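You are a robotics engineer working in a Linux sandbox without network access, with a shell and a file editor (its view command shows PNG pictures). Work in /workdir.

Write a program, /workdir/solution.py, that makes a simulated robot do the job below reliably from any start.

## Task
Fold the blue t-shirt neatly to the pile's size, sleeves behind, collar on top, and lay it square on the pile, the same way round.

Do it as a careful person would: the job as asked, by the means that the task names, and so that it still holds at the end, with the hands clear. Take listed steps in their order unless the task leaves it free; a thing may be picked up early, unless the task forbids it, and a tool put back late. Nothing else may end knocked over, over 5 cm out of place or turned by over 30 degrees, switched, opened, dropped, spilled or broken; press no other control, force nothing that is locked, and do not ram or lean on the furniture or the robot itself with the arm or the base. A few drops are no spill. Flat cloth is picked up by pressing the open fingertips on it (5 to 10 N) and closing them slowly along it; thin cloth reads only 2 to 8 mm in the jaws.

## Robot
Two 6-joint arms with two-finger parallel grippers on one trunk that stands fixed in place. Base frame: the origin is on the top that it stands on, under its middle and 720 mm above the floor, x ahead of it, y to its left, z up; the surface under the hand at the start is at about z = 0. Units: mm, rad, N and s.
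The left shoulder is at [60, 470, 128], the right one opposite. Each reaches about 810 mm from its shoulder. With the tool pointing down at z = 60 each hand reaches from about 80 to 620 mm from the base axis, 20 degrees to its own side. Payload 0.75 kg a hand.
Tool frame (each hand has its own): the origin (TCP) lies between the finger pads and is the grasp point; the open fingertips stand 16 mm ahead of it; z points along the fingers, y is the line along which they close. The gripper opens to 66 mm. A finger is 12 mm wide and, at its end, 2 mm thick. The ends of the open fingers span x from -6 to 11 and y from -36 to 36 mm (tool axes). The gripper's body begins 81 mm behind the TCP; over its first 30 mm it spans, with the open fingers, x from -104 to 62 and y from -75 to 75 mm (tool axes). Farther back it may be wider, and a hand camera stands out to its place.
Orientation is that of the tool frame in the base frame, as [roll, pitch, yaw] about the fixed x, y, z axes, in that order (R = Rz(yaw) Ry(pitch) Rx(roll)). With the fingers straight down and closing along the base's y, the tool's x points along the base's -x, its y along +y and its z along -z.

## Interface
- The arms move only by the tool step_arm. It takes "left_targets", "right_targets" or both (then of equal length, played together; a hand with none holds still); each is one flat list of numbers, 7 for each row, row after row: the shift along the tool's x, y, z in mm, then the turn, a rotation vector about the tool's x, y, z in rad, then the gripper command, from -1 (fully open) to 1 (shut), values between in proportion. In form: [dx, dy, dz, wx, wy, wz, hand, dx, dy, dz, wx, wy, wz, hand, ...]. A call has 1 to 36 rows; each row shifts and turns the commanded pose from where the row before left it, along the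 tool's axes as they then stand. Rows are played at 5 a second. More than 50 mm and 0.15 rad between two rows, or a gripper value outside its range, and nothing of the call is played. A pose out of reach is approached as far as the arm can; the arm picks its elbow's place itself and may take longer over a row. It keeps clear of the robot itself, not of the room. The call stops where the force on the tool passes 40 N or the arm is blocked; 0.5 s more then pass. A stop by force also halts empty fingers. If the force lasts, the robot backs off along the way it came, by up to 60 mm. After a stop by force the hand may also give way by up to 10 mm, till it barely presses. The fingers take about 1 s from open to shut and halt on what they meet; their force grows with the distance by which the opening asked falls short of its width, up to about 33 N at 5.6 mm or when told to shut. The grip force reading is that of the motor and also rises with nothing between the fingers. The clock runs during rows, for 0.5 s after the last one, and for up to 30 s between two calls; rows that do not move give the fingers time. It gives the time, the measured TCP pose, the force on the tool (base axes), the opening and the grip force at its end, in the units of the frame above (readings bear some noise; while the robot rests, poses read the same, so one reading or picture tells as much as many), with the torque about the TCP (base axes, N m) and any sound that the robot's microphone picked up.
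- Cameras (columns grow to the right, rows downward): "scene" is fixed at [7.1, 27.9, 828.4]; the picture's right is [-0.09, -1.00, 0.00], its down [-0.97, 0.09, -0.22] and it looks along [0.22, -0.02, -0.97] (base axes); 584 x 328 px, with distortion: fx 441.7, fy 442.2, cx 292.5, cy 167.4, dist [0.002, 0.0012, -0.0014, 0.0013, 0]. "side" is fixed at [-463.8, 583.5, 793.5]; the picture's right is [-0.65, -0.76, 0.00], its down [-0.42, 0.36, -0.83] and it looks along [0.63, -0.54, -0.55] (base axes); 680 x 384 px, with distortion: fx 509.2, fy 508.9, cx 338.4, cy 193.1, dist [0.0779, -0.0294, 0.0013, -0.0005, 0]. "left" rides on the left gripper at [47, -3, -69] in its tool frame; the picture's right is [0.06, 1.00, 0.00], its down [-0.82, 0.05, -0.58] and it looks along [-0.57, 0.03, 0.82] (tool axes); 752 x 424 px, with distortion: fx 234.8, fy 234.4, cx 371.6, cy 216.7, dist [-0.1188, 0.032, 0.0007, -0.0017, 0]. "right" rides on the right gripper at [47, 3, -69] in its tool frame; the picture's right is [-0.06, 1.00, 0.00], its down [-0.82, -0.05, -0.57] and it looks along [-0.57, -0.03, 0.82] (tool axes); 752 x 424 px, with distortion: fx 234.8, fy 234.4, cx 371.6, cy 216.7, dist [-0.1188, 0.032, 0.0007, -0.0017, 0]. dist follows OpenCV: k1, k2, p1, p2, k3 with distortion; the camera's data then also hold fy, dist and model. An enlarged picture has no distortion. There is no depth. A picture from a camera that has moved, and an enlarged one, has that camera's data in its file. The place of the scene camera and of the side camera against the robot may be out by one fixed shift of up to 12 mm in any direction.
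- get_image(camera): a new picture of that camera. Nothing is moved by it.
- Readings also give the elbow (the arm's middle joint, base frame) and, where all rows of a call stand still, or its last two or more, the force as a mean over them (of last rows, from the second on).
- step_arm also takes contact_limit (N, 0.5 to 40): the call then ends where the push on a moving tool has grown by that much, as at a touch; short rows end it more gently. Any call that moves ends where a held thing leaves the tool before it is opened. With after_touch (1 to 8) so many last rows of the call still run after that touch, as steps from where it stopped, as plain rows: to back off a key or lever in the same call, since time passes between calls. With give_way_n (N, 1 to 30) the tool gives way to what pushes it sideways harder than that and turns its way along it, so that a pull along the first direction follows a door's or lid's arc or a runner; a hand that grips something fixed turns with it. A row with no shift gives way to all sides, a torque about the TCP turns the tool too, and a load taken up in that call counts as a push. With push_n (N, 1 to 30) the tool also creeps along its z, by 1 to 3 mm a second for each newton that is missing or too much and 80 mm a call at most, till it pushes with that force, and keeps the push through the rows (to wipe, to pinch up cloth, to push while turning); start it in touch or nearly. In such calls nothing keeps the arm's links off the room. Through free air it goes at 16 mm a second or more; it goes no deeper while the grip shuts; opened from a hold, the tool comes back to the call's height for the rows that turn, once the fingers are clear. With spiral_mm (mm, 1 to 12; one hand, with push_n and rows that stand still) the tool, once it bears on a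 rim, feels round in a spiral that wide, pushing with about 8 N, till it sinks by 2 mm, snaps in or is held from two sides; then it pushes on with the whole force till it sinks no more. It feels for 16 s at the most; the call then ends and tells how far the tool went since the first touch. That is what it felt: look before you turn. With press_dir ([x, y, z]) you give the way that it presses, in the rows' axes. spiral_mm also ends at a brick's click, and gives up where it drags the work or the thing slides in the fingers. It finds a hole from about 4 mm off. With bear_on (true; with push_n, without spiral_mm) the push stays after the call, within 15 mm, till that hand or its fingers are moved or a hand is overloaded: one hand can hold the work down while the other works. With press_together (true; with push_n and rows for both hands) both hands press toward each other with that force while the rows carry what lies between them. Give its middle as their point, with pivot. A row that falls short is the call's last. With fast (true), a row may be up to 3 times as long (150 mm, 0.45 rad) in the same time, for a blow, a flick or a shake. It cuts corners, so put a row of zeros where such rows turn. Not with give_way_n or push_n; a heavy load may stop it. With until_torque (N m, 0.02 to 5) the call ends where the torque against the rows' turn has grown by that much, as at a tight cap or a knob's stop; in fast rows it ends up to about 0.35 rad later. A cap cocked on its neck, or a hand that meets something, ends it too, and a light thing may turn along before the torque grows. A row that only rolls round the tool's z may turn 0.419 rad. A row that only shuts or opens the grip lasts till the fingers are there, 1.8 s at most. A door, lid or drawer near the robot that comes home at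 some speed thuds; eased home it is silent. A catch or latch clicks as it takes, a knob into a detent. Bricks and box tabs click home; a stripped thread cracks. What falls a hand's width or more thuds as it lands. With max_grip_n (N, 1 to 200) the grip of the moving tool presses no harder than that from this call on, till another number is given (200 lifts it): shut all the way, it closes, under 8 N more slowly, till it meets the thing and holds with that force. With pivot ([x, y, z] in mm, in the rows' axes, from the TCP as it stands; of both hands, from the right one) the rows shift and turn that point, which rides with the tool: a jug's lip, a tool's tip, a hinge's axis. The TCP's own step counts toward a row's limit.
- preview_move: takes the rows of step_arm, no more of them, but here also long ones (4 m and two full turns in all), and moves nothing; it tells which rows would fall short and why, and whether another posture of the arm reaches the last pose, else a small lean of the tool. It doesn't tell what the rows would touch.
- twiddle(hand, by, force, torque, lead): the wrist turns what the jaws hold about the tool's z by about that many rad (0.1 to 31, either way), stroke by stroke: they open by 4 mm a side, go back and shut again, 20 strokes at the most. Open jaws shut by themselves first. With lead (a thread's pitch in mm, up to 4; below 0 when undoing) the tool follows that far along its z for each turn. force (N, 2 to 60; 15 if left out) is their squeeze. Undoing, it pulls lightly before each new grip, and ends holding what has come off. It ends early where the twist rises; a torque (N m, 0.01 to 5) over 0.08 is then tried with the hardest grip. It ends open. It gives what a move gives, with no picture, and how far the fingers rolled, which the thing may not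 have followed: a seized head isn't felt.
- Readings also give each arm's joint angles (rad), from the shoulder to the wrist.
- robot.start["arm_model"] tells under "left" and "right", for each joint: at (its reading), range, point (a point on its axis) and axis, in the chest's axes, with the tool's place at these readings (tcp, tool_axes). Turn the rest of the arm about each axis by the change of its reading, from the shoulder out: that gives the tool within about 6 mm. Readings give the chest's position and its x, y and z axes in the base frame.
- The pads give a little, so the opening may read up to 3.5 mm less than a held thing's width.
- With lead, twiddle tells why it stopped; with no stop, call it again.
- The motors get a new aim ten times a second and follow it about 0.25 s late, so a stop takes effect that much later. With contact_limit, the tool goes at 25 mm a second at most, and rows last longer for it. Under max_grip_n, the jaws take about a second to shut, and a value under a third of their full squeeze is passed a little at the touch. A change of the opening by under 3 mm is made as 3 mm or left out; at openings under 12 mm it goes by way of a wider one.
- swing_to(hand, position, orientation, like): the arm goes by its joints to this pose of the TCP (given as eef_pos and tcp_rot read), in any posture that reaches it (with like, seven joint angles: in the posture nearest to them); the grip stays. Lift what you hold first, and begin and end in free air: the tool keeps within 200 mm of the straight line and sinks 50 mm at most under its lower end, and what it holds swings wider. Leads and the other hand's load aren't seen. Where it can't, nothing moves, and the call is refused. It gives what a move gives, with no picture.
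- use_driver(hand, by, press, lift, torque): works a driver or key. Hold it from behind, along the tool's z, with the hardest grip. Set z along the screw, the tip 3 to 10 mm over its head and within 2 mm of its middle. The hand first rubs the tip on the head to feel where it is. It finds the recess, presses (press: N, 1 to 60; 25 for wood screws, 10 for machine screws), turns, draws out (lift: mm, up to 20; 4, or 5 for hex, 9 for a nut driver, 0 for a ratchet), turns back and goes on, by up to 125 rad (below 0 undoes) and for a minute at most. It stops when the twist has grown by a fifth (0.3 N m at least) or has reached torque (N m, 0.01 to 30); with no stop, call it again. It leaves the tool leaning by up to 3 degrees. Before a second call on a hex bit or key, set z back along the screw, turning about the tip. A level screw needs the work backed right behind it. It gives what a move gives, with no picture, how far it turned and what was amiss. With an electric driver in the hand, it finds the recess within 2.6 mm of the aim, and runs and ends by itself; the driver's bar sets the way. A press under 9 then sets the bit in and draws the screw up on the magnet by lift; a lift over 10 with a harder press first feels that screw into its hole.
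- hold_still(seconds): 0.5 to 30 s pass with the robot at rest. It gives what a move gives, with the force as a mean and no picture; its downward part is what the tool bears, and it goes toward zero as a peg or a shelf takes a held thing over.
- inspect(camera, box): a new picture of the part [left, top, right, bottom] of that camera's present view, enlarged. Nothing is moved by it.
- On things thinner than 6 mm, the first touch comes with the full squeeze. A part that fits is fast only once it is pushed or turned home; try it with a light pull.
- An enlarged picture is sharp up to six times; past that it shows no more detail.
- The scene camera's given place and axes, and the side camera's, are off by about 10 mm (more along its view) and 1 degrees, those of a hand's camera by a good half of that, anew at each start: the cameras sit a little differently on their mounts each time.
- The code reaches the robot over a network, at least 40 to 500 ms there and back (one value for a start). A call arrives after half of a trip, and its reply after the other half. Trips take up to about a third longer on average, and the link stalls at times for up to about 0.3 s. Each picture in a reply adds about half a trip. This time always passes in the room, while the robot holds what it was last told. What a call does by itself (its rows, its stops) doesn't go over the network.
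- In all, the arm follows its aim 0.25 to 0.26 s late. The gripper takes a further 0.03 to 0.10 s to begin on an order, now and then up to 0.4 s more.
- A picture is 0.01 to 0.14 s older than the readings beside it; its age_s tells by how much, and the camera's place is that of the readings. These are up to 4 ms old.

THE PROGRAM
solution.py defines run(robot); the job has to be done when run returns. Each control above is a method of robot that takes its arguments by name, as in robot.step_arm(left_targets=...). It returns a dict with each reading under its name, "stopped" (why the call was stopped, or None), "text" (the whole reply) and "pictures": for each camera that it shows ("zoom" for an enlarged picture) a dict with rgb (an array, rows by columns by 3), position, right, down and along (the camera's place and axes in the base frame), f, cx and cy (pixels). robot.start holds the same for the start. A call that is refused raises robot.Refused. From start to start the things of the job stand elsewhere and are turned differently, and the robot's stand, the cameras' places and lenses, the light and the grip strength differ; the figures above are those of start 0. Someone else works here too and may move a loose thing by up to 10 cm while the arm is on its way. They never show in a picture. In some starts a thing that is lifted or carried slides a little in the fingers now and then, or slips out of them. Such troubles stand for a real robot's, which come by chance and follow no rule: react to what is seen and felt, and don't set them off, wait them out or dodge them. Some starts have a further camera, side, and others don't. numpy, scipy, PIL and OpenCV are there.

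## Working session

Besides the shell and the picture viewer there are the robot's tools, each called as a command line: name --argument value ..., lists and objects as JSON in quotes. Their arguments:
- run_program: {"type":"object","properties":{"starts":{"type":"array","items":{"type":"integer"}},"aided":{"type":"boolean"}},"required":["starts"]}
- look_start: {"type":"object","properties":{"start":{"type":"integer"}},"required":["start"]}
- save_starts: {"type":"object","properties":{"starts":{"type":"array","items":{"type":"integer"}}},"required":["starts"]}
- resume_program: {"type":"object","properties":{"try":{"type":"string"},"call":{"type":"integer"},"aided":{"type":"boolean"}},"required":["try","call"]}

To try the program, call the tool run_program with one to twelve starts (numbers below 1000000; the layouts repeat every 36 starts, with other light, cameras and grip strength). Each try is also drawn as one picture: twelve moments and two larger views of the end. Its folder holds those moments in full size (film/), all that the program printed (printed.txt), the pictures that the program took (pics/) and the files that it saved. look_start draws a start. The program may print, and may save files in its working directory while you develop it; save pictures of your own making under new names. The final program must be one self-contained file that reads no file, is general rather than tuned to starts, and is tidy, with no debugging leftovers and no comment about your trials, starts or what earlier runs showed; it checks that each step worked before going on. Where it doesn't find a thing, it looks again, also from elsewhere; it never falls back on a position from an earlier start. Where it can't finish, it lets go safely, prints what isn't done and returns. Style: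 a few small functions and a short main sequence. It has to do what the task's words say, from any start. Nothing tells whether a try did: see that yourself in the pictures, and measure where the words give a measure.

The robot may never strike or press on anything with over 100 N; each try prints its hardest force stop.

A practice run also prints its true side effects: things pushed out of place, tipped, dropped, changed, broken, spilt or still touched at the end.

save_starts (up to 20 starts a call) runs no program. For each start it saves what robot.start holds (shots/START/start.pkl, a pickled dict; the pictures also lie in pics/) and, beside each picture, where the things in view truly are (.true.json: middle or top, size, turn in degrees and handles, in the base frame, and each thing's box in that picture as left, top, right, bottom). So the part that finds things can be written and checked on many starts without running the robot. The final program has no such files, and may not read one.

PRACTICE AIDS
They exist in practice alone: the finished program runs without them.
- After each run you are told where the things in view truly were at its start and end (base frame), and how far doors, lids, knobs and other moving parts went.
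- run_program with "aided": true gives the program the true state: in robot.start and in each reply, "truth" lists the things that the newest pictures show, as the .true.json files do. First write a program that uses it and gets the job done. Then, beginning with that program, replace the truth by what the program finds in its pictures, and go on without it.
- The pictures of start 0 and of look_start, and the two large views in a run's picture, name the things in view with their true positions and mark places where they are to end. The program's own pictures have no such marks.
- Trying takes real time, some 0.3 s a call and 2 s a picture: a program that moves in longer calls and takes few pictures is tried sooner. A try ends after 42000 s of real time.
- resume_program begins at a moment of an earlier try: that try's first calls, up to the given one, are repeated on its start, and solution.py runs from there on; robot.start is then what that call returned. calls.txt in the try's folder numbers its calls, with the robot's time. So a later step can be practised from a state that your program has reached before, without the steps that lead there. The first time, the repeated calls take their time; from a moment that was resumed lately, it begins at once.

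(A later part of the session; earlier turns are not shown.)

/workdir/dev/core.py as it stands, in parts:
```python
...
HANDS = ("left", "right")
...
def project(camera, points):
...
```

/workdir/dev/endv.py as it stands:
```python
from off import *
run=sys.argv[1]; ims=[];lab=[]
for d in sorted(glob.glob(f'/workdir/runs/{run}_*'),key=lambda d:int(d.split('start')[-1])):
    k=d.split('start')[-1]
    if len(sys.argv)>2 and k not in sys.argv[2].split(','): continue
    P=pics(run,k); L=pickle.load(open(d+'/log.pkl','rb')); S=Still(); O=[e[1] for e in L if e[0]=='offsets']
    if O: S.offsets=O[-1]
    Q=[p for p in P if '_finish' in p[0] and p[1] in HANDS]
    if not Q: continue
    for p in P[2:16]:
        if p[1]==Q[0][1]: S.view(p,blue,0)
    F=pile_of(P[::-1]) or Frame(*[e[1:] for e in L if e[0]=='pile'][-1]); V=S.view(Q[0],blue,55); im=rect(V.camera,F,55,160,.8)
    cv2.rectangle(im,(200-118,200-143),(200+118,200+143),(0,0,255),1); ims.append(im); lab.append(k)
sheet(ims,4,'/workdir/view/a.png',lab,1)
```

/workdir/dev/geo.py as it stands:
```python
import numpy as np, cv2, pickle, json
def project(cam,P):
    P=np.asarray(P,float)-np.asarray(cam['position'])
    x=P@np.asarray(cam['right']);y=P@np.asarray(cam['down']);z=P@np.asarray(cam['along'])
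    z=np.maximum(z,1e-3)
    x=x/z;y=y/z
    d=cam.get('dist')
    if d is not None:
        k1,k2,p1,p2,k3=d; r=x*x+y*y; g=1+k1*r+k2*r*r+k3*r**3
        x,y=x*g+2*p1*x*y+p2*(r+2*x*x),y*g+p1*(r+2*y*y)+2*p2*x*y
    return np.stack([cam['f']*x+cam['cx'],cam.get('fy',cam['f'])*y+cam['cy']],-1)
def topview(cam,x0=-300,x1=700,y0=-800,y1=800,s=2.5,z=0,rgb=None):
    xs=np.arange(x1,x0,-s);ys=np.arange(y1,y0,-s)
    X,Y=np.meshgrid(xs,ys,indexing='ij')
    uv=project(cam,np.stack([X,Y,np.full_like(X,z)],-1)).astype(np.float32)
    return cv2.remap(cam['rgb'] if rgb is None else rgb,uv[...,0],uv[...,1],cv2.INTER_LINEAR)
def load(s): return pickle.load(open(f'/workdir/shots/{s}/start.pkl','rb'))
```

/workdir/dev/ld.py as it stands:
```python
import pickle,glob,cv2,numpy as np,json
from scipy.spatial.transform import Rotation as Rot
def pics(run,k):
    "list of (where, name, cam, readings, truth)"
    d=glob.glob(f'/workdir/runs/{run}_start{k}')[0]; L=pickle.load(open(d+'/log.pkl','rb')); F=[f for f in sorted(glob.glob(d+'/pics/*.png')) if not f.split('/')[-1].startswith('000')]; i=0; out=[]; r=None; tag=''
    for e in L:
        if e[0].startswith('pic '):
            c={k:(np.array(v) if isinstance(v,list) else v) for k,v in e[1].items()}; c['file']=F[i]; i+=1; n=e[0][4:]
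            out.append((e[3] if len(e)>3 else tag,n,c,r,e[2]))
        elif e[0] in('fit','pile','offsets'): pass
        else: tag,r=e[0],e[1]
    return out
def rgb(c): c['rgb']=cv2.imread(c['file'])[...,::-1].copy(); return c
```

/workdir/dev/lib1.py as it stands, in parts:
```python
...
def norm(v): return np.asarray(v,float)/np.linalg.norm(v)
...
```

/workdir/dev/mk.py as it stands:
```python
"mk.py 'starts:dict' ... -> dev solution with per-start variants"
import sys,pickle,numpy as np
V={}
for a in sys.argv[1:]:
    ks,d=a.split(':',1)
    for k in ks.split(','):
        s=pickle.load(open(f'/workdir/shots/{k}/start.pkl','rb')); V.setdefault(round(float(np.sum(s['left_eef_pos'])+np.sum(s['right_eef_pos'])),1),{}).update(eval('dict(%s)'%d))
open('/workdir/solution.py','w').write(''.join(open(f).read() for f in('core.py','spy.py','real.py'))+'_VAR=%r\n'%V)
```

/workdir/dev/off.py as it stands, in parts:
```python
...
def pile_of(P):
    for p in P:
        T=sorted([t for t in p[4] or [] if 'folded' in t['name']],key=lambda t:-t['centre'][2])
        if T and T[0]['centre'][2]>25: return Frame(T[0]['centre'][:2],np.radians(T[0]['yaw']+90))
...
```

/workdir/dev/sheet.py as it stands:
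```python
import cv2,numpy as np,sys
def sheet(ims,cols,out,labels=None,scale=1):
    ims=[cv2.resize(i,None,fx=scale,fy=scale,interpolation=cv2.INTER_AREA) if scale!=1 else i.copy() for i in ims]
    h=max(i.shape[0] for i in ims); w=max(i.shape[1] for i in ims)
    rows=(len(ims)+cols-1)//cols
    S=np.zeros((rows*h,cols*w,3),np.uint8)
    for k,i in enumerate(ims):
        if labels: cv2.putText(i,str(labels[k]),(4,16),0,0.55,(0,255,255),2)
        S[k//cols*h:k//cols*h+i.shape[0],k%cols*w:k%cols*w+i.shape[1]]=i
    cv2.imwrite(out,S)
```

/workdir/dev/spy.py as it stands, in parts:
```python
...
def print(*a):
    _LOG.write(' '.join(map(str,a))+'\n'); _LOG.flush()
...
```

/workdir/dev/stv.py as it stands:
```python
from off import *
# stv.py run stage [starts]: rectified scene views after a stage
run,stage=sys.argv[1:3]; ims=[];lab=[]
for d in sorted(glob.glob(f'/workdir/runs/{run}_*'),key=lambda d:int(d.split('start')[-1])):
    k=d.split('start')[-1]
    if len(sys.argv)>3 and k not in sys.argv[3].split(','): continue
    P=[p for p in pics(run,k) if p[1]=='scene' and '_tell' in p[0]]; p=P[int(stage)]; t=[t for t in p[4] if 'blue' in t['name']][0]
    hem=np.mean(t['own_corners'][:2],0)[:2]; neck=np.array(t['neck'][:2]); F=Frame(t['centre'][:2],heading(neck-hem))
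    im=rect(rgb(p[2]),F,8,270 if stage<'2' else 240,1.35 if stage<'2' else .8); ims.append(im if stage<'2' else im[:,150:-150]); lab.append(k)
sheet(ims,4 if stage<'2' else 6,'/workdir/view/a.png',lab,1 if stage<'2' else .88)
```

```bash
cd /workdir/dev; python3 stv.py 021 2; cp ../view/a.png ../view/b.png; python3 endv.py 021; for k in 1 12 13 4 26 28 2 17 7 20 29 32; do echo $k; grep -E "REMEDY|TRUTH (fold|hang|end)|Not done|^strip" ../runs/021_start$k/log.txt | sed 's/^strip.*\]/strip/' | cut -c1-200 | awk '!s[$0]++'; done
```

```text
1
strip 173.0 173.0 181.0
  TRUTH fold [[-22, -203, 2], [30, -212, 2], [-67, 128, 19], [63, 118, 1], [5, 215, 3]] top 27.0 corners [[92, -208], [84, 209], [-78, 194], [-86, -209]]
  TRUTH hang [[-26, 136, 67], [33, 158, 63], [-9, 151, 98], [17, 134, 113], [-5, 183, 58]] top 282.0 corners [[-59, 126], [69, 129], [61, 206], [-70, 208]]
  TRUTH end [[-37, 68, 53], [48, 74, 53], [0, 51, 75], [23, 33, 59], [-4, 90, 43]] top 85.0 corners [[-78, -113], [73, -111], [80, 89], [-96, 64]]
12
strip 169.0 173.0 176.0
  TRUTH fold [[-8, -204, 2], [40, -208, 2], [-63, 135, 10], [72, 114, 1], [-3, 217, 2]] top 23.0 corners [[103, -201], [85, 211], [-80, 202], [-70, -214]]
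  TRUTH hang [[-5, 136, 85], [52, 156, 74], [7, 155, 108], [18, 123, 138], [17, 172, 84]] top 293.0 corners [[76, 120], [74, 205], [-37, 234], [-69, 159]]
  TRUTH end [[-10, 68, 56], [68, 69, 50], [4, 46, 69], [15, 37, 47], [9, 94, 43]] top 83.0 corners [[84, -116], [105, 88], [-86, 87], [-80, -104]]
13
  REMEDY 0 [(4.1, 7.5)] [(4.1, 7.8)]
  REMEDY 1 [(4.1, 7.8)] [(3.4, 22.2)]
  REMEDY 0 [(7.0, 4.3)] [(7.0, 3.8)]
  REMEDY 1 [(7.0, 3.8)] [(3.2, 21.6)]
strip 174.0 176.0 182.0
  TRUTH fold [[-32, -194, 2], [23, -201, 2], [-72, 138, 12], [51, 126, 1], [3, 227, 2]] top 28.0 corners [[89, -200], [80, 223], [-84, 209], [-90, -200]]
  REMEDY 0 [(5.6, 14.9)] [(5.6, 14.9)]
  REMEDY 1 [(5.6, 14.9)] [(5.6, 14.7)]
  REMEDY 2 [(5.6, 14.7)] [(5.6, 15.4)]
  REMEDY 3 [(5.6, 15.4)] [(4.9, 22.4)]
  TRUTH hang [[-56, 150, 73], [29, 149, 69], [-7, 158, 110], [-17, 137, 110], [12, 180, 56]] top 282.0 corners [[-77, 108], [76, 128], [84, 204], [-81, 198]]
  TRUTH end [[-70, 67, 46], [32, 81, 48], [4, 45, 70], [-13, 17, 62], [4, 94, 43]] top 84.0 corners [[-77, -118], [81, -107], [91, 95], [-107, 66]]
4
  REMEDY 0 [(4.8, 5.1)] [(4.8, 4.7)]
  REMEDY 1 [(4.8, 4.7)] [(3.7, 16.9)]
  REMEDY 0 [(4.1, 6.8)] [(4.1, 7.2)]
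  REMEDY 1 [(4.1, 7.2)] [(3.4, 17.0)]
  REMEDY 0 [(4.4, 7.8)] [(4.4, 8.2)]
  REMEDY 1 [(4.4, 8.2)] [(3.7, 16.9)]
strip 179.0 168.0 171.0
  TRUTH fold [[-29, -200, 2], [14, -202, 2], [-73, 121, 1], [46, 136, 17], [-2, 221, 4]] top 33.0 corners [[-98, -207], [73, -203], [63, 217], [-91, 212]]
  REMEDY 0 [(7.5, 6.5)] [(7.5, 6.9)]
  REMEDY 1 [(7.5, 6.9)] [(5.8, 16.6)]
  TRUTH hang [[-26, 131, 71], [62, 146, 88], [-13, 129, 105], [33, 157, 117], [6, 149, 59]] top 289.0 corners [[-68, 113], [100, 114], [77, 205], [-83, 182]]
  TRUTH end [[-27, 75, 56], [72, 65, 47], [-8, 51, 48], [43, 40, 52], [7, 99, 43]] top 84.0 corners [[-76, -112], [90, -116], [106, 73], [-90, 83]]
26
  REMEDY 0 [(4.7, 8.6)] [(4.7, 8.5)]
  REMEDY 1 [(4.7, 8.5)] [(4.0, 16.9)]
  REMEDY 0 [(4.6, 6.9)] [(4.6, 7.9)]
  REMEDY 1 [(4.6, 7.9)] [(3.8, 15.9)]
  REMEDY 2 [(3.8, 15.9)] [(3.8, 16.3)]
strip 179.0 181.0 179.0
  TRUTH fold [[-26, -174, 4], [72, -195, 2], [-59, 119, 1], [35, 140, 7], [2, 219, 2]] top 26.0 corners [[-91, -182], [106, -187], [58, 229], [-83, 218]]
  REMEDY 0 [(5.4, 5.9), (6.2, 7.8)] [(5.4, 5.4), (6.2, 8.1)]
  REMEDY 1 [(5.4, 5.4), (6.2, 8.1)] [(4.1, 16.3), (4.9, 16.6)]
  TRUTH hang [[-44, 145, 93], [62, 139, 62], [-6, 139, 98], [16, 167, 105], [6, 168, 58]] top 285.0 corners [[-46, 101], [76, 138], [76, 223], [-91, 170]]
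  TRUTH end [[-49, 51, 51], [71, 78, 43], [-3, 59, 46], [27, 54, 57], [14, 96, 43]] top 77.0 corners [[85, -99], [113, 80], [-101, 88], [-95, -108]]
28
strip 171.0 162.0 169.0
  TRUTH fold [[-16, -193, 2], [39, -186, 2], [-68, 118, 1], [54, 145, 10], [2, 222, 2]] top 24.0 corners [[-76, -199], [82, -203], [72, 222], [-86, 212]]
  TRUTH hang [[-7, 127, 85], [39, 160, 65], [16, 139, 99], [13, 182, 117], [8, 165, 72]] top 287.0 corners [[-24, 83], [82, 160], [15, 222], [-71, 150]]
  TRUTH end [[-30, 70, 51], [79, 73, 59], [32, 60, 53], [45, 51, 68], [19, 95, 50]] top 87.0 corners [[81, -115], [109, 61], [-84, 84], [-76, -109]]
2
strip 170.0 173.0 184.0
  TRUTH fold [[-23, -204, 2], [39, -205, 2], [-68, 134, 16], [62, 114, 1], [-5, 219, 2]] top 25.0 corners [[100, -196], [84, 214], [-72, 212], [-81, -208]]
  TRUTH hang [[-61, 147, 63], [49, 153, 67], [3, 131, 106], [-5, 128, 95], [-17, 153, 69]] top 287.0 corners [[66, 117], [83, 170], [-79, 224], [-74, 127]]
  TRUTH end [[-102, 81, 46], [71, 68, 50], [-23, 42, 60], [-14, 56, 49], [4, 90, 43]] top 78.0 corners [[-84, -112], [88, -118], [101, 81], [-127, 64]]
17
strip 186.0 178.0 173.0
  TRUTH fold [[-15, -200, 2], [31, -211, 3], [-55, 131, 10], [53, 122, 1], [17, 218, 2]] top 27.0 corners [[95, -208], [90, 207], [-76, 195], [-82, -208]]
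  TRUTH hang [[-26, 148, 71], [25, 121, 74], [23, 162, 104], [12, 173, 120], [2, 173, 66]] top 285.0 corners [[-69, 127], [51, 99], [60, 216], [-81, 198]]
  TRUTH end [[-48, 65, 63], [36, 65, 52], [25, 45, 76], [12, 28, 75], [-1, 89, 43]] top 89.0 corners [[-72, -117], [82, -105], [85, 91], [-93, 66]]
7
strip 164.0 146.0 157.0
  TRUTH fold [[-10, -212, 2], [46, -206, 1], [-65, 138, 16], [84, 126, 1], [-14, 212, 2]] top 26.0 corners [[101, -194], [73, 208], [-65, 227], [-79, -211]]
  TRUTH hang [[-36, 152, 63], [49, 150, 75], [-2, 139, 85], [36, 135, 107], [-29, 171, 73]] top 288.0 corners [[-64, 125], [74, 121], [63, 198], [-39, 220]]
  TRUTH end [[-66, 94, 47], [72, 54, 45], [13, 64, 68], [39, 49, 50], [-17, 95, 43]] top 85.0 corners [[-64, -113], [68, -113], [110, 79], [-99, 82]]
20
  REMEDY 0 [(4.7, 5.7)] [(4.7, 5.2)]
  REMEDY 1 [(4.7, 5.2)] [(3.8, 16.8)]
  REMEDY 0 [(4.0, 7.0)] [(4.0, 6.5)]
  REMEDY 1 [(4.0, 6.5)] [(3.1, 16.9)]
  REMEDY 0 [(5.4, 4.1)] [(5.6, 4.4)]
  REMEDY 1 [(5.6, 4.4)] [(4.1, 16.9)]
strip 177.0 166.0 174.0
  TRUTH fold [[-2, -196, 2], [48, -200, 2], [-54, 118, 1], [46, 147, 18], [-2, 219, 2]] top 32.0 corners [[-79, -196], [98, -204], [49, 230], [-79, 213]]
  TRUTH hang [[-70, 140, 68], [70, 135, 66], [42, 163, 92], [-17, 145, 87], [-4, 170, 54]] top 284.0 corners [[-82, 107], [87, 109], [96, 205], [-95, 196]]
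  TRUTH end [[-93, 56, 40], [64, 65, 47], [34, 62, 67], [-17, 63, 46], [-5, 94, 43]] top 82.0 corners [[-68, -125], [82, -109], [102, 78], [-118, 61]]
29
  REMEDY 0 [(3.5, 4.1), (5.5, 3.1)] [(3.5, 4.2), (5.5, 3.6)]
  REMEDY 1 [(3.5, 4.2), (5.5, 3.6)] [(2.3, 22.4), (3.5, 18.3)]
  REMEDY 0 [(3.5, 3.1)] [(3.5, 2.4)]
  REMEDY 1 [(3.5, 2.4)] [(2.3, 21.8)]
  REMEDY 0 [(5.9, 2.8)] [(5.9, 2.3)]
  REMEDY 1 [(5.9, 2.3)] [(3.5, 18.0)]
strip 158.0 157.0 147.0
  TRUTH fold [[19, -191, 2], [14, -145, 2], [-34, 129, 1], [51, 127, 11], [-2, 219, 2]] top 42.0 corners [[-58, -215], [92, -192], [84, 213], [-78, 199]]
  REMEDY 0 [(5.9, 4.5)] [(5.9, 4.8)]
  REMEDY 1 [(5.9, 4.8)] [(3.5, 17.5)]
  TRUTH hang [[8, 139, 87], [13, 159, 109], [31, 149, 78], [48, 169, 130], [4, 206, 47]] top 284.0 corners [[-50, 112], [83, 143], [70, 243], [-82, 179]]
  TRUTH end [[10, 69, 55], [22, 48, 52], [41, 77, 45], [53, 27, 58], [30, 117, 50]] top 86.0 corners [[-80, -97], [75, -109], [118, 89], [-73, 86]]
32
  REMEDY 0 [(6.1, 2.3)] [(6.1, 2.4)]
  REMEDY 1 [(6.1, 2.4)] [(3.6, 20.1)]
  REMEDY 0 [(4.2, 6.9)] [(4.2, 7.0)]
  REMEDY 1 [(4.2, 7.0)] [(3.7, 19.8)]
strip 176.0 166.0 173.0
  TRUTH fold [[-20, -195, 2], [27, -189, 1], [-57, 139, 3], [51, 147, 11], [-7, 222, 2]] top 30.0 corners [[-89, -194], [85, -189], [68, 219], [-60, 230]]
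  REMEDY 0 [(7.7, 5.0), (7.1, 4.5)] [(7.7, 5.3), (7.1, 4.5)]
  REMEDY 1 [(7.7, 5.3), (7.1, 4.5)] [(6.0, 18.5), (4.2, 19.8)]
  TRUTH hang [[-26, 157, 64], [42, 150, 71], [-8, 150, 107], [48, 174, 106], [18, 199, 61]] top 280.0 corners [[63, 111], [95, 194], [-63, 222], [-72, 128]]
  TRUTH end [[-36, 84, 53], [38, 72, 53], [-11, 40, 54], [35, 68, 57], [14, 91, 43]] top 87.0 corners [[75, -119], [93, 79], [-98, 71], [-71, -113]]
```

View /workdir/view/a.png

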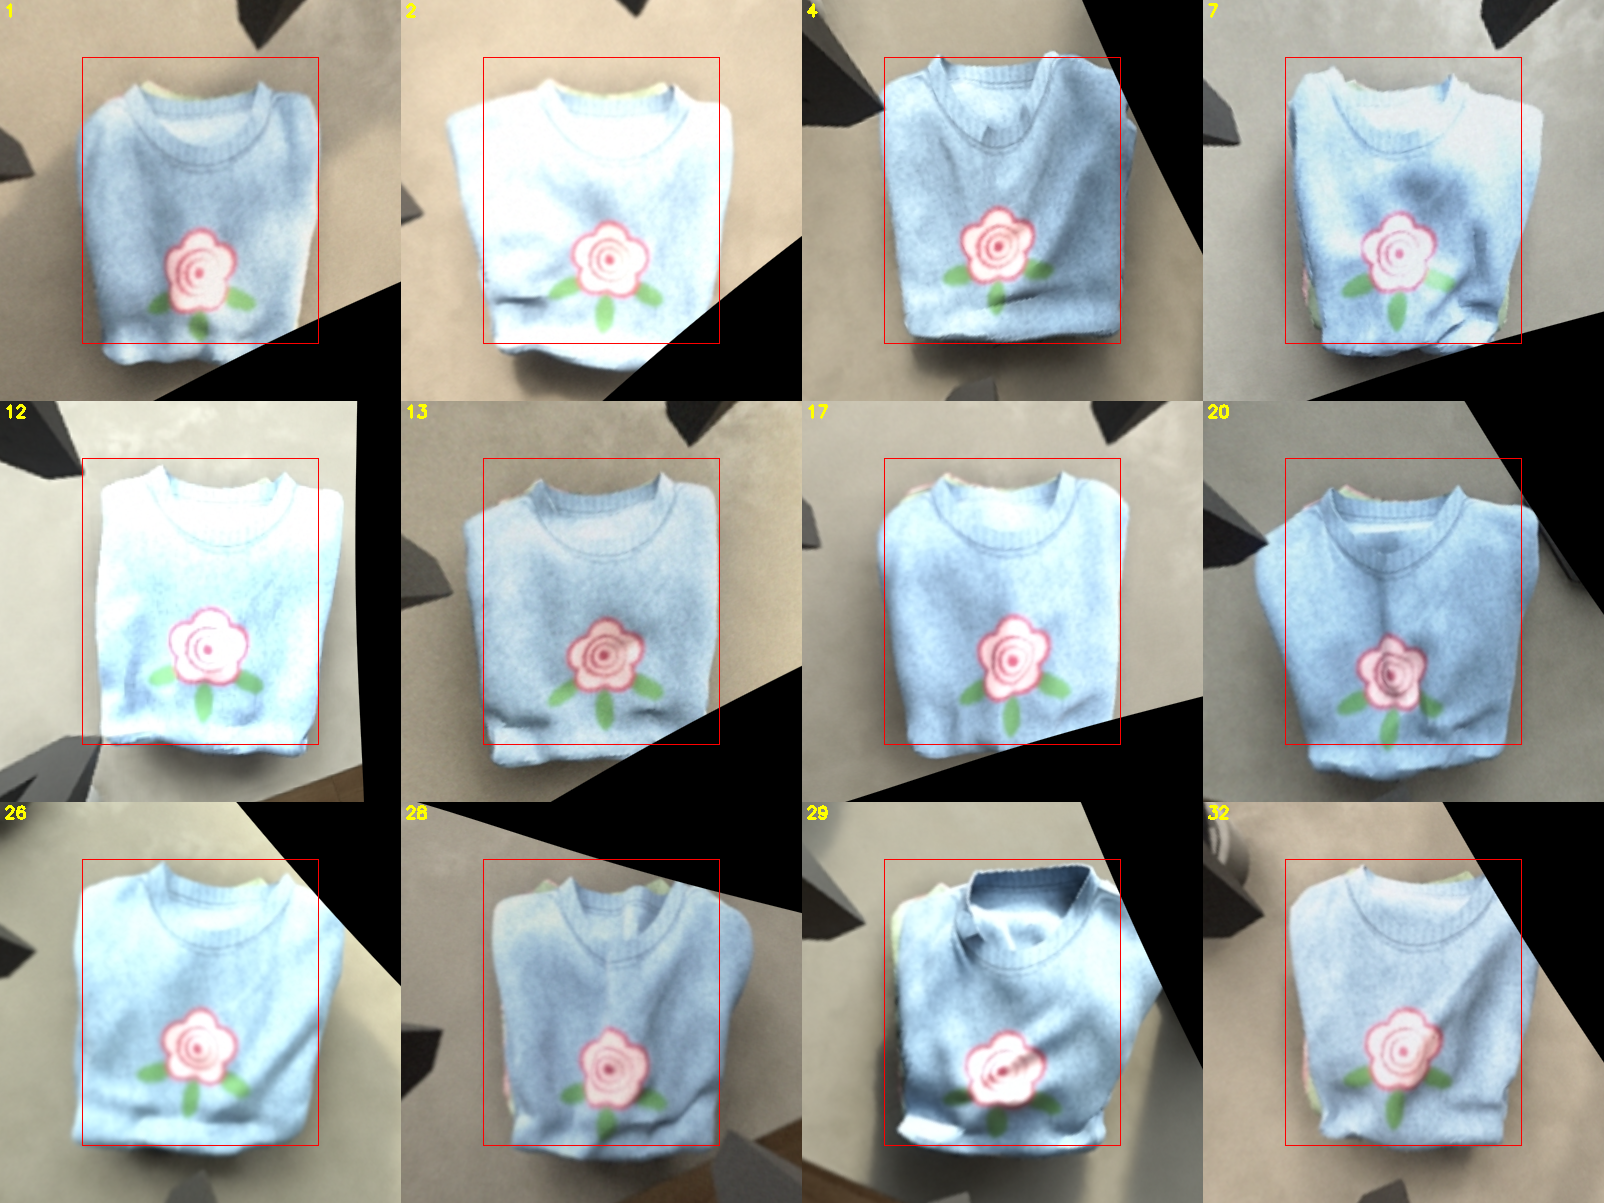

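View /workdir/view/b.png

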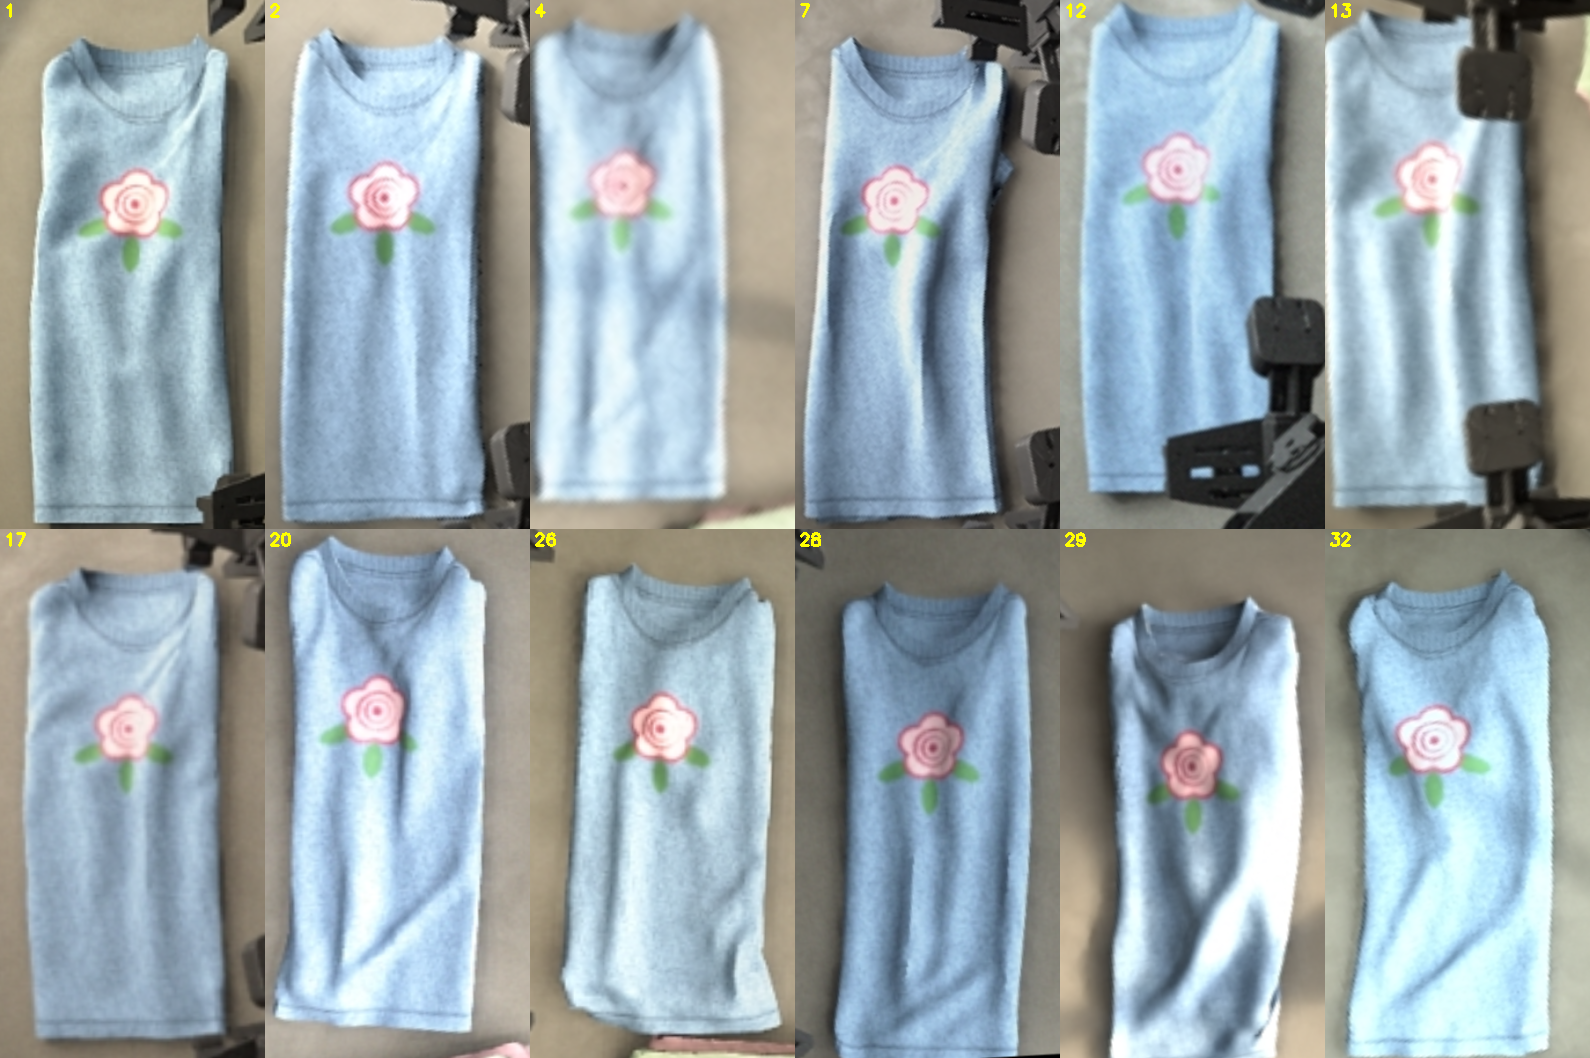

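```bash
cd /workdir/dev; cat > hv.py <<'EOF'
from off import *
# hv.py run tagpart starts : crops of scene/side pictures about the shirt
run,part=sys.argv[1:3]; ims=[];lab=[]
for k in sys.argv[3].split(','):
    for p in pics(run,k):
        if p[1] in('scene','side') and part in p[0]:
            t=[t for t in p[4] if 'blue' in t['name']]
            if not t: continue
            c=rgb(p[2]); x,y=project(c,t[0]['centre']); R=c['f']*190/np.linalg.norm(np.array(t[0]['centre'])-c['position'])
            ims.append(cv2.resize(cv2.getRectSubPix(c['rgb'][...,::-1].copy(),(int(2*R),int(2*R)),(x,y)),(400,400),interpolation=cv2.INTER_CUBIC)); lab.append(k+' '+p[1])
sheet(ims,4,'/workdir/view/a.png',lab,1)
EOF
python3 hv.py 021 lay_on_pile 1,2,12,13,17,7,4,20,26,28
```

```text
(no output)
```

View /workdir/view/a.png

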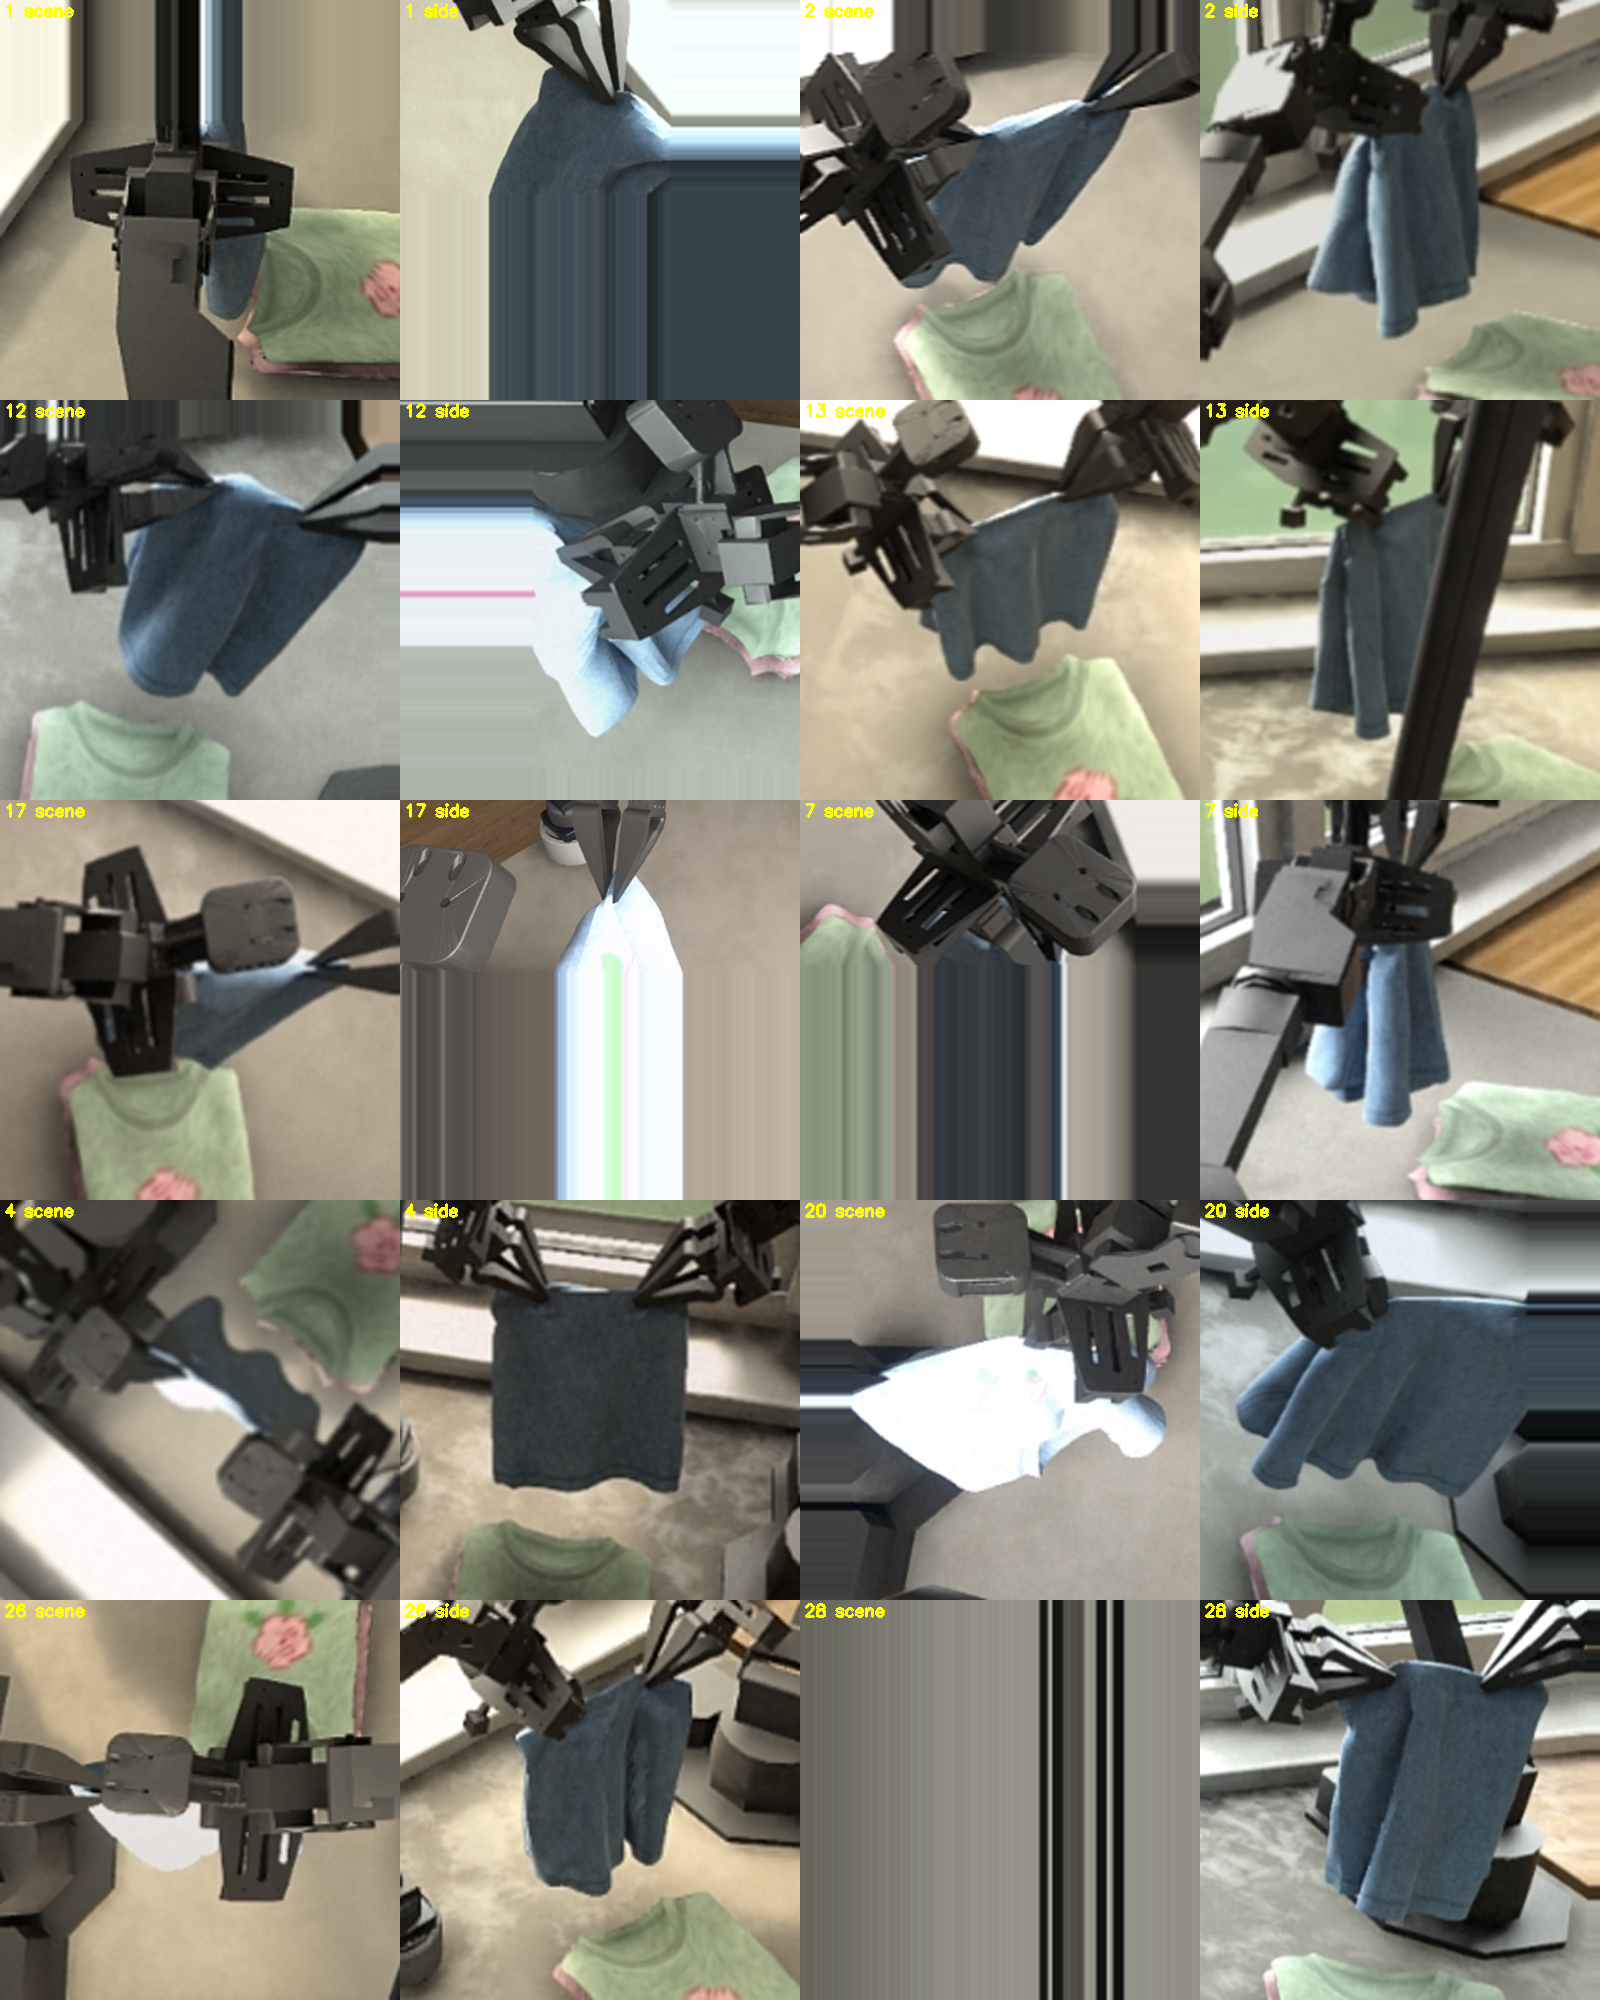

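```bash
cd /workdir/dev; cat > fl.py <<'EOF'
from off import *
import re
for run in sys.argv[1:]:
  for d in sorted(glob.glob(f'/workdir/runs/{run}_*'),key=lambda d:int(d.split('start')[-1])):
    k=d.split('start')[-1]; L=pickle.load(open(d+'/log.pkl','rb')); T=open(d+'/log.txt').read()
    def tr(tag):
        m=re.findall(r'TRUTH %s (\[\[.*?\]\]) top ([\d.]+) corners (.*)'%tag,T); return (np.array(eval(m[0][0])),np.array(eval(m[0][2]))) if m else (np.zeros((5,3),int),np.zeros((4,2),int))
    M=[e for e in L if e[0]=='lay_on_pile']; P=pile_of(pics(run,k)); 
    if len(M)<3: continue
    hs=HANDS if P.v[0]>0 else HANDS[::-1]; pre=[e for e in L if e[0].endswith('press_and_shut')][-1]; o=''
    for i,h in enumerate(hs):
        r=M[1][1]; R=Rotation.from_euler('xyz',r[h+'_tcp_rot']).as_matrix(); R0=Rotation.from_euler('xyz',pre[1][h+'_tcp_rot']).as_matrix()
        c=tr('end')[1]; top=c[c[:,1]>0]; bot=c[c[:,1]<0]; ex=min if i==0 else max
        o+=' | %s w %.1f gf %2.0f dl %.2f hem %4d %4d %4d sh %4d fold %4d'%('far ' if i==0 else 'near',r[h+'_gripper_width'],r[h+'_grip_force'],np.arccos(-R[2,2])-np.arccos(-R0[2,2]),tr('fold')[0][i,0],tr('hang')[0][i,0],tr('end')[0][i,0],ex(top[:,0])-tr('end')[0][4,0],ex(bot[:,0]))
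    print(run,k.rjust(2),o)
EOF
python3 fl.py 020 021
```

```text
020  1  | far  w 4.2 gf 27 dl 0.29 hem  -14    0  -43 sh -105 fold  -83 | near w 4.2 gf 28 dl 0.28 hem   54    0   60 sh   96 fold   71
020  2  | far  w 5.3 gf 22 dl 0.50 hem  -23    0  -53 sh -118 fold  -84 | near w 5.0 gf 30 dl 0.21 hem   61    0   49 sh   83 fold  102
020  4  | far  w 4.8 gf 28 dl 0.16 hem  -57    0  -80 sh -110 fold  -92 | near w 3.4 gf 27 dl 0.17 hem   48    0   69 sh  126 fold   90
020  7  | far  w 5.0 gf 27 dl 0.50 hem   -4    0   -4 sh  -78 fold  -67 | near w 3.6 gf 22 dl 0.30 hem   84    0   75 sh  107 fold   81
020 12  | far  w 4.7 gf 21 dl 0.68 hem  -17    0  -23 sh  -96 fold  -82 | near w 4.2 gf 33 dl 0.24 hem   60    0   60 sh  110 fold   91
020 13  | far  w 3.2 gf 22 dl 0.27 hem  -55    0 -146 sh -142 fold  -89 | near w 7.0 gf  2 dl 0.14 hem   42    0   70 sh  115 fold   92
020 17  | far  w 4.6 gf 28 dl 0.18 hem  -18    0  -49 sh -109 fold  -78 | near w 4.0 gf 33 dl 0.21 hem   47    0   60 sh   76 fold   87
020 20  | far  w 3.1 gf 27 dl 0.33 hem   -5    0  -13 sh  -98 fold  -71 | near w 3.1 gf 27 dl -0.22 hem   33    0   76 sh   98 fold   93
020 26  | far  w 3.4 gf 26 dl 0.15 hem  -47    0  -53 sh -123 fold -101 | near w 3.4 gf 26 dl 0.17 hem   17    0   58 sh   98 fold   85
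020 28  | far  w 4.0 gf 22 dl 0.75 hem  -37    0  -39 sh -107 fold  -79 | near w 4.2 gf 30 dl 0.14 hem   37    0   78 sh   93 fold   92
020 29  | far  w 3.1 gf 21 dl 0.21 hem   -8    0  -32 sh -109 fold  -87 | near w 2.3 gf 20 dl 0.12 hem   17    0   69 sh  107 fold  100
020 32  | far  w 3.2 gf 20 dl 0.23 hem  -40    0 -110 sh -149 fold  -84 | near w 6.5 gf  8 dl 0.14 hem   76    0   82 sh   90 fold   96
021  1  | far  w 5.5 gf 26 dl 0.24 hem  -22  -26  -37 sh  -92 fold  -78 | near w 4.4 gf 28 dl 0.21 hem   30   33   48 sh   84 fold   73
021  2  | far  w 3.1 gf 33 dl 0.50 hem  -23  -61 -102 sh -131 fold  -84 | near w 5.9 gf 27 dl 0.22 hem   39   49   71 sh   97 fold   88
021  4  | far  w 4.8 gf 18 dl 0.08 hem  -29  -26  -27 sh  -97 fold  -76 | near w 5.1 gf 15 dl 0.10 hem   14   62   72 sh   99 fold   90
021  7  | far  w 4.2 gf 22 dl 0.53 hem  -10  -36  -66 sh  -82 fold  -64 | near w 3.6 gf 33 dl 0.31 hem   46   49   72 sh  127 fold   68
021 12  | far  w 5.2 gf 22 dl 0.61 hem   -8   -5  -10 sh  -95 fold  -80 | near w 4.7 gf 31 dl 0.16 hem   40   52   68 sh   96 fold   84
021 13  | far  w 4.3 gf 22 dl 0.18 hem  -32  -56  -70 sh -111 fold  -77 | near w 3.4 gf 22 dl 0.07 hem   23   29   32 sh   87 fold   81
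021 17  | far  w 5.6 gf 22 dl 0.17 hem  -15  -26  -48 sh  -92 fold  -72 | near w 4.3 gf 32 dl 0.21 hem   31   25   36 sh   86 fold   82
021 20  | far  w 3.6 gf 27 dl 0.35 hem   -2  -70  -93 sh -113 fold  -68 | near w 4.3 gf 27 dl -0.17 hem   48   70   64 sh  107 fold   82
021 26  | far  w 4.4 gf 15 dl 0.06 hem  -26  -44  -49 sh -115 fold  -95 | near w 3.5 gf 15 dl 0.12 hem   72   62   71 sh   99 fold   85
021 28  | far  w 3.6 gf 32 dl 0.75 hem  -16   -7  -30 sh -103 fold  -76 | near w 4.3 gf 23 dl 0.09 hem   39   39   79 sh   90 fold   81
021 29  | far  w 3.1 gf 17 dl 0.24 hem   19    8   10 sh -103 fold  -80 | near w 5.9 gf 16 dl 0.13 hem   14   13   22 sh   88 fold   75
021 32  | far  w 3.6 gf 20 dl 0.22 hem  -20  -26  -36 sh -112 fold  -71 | near w 5.3 gf 18 dl 0.24 hem   27   42   38 sh   79 fold   75
```

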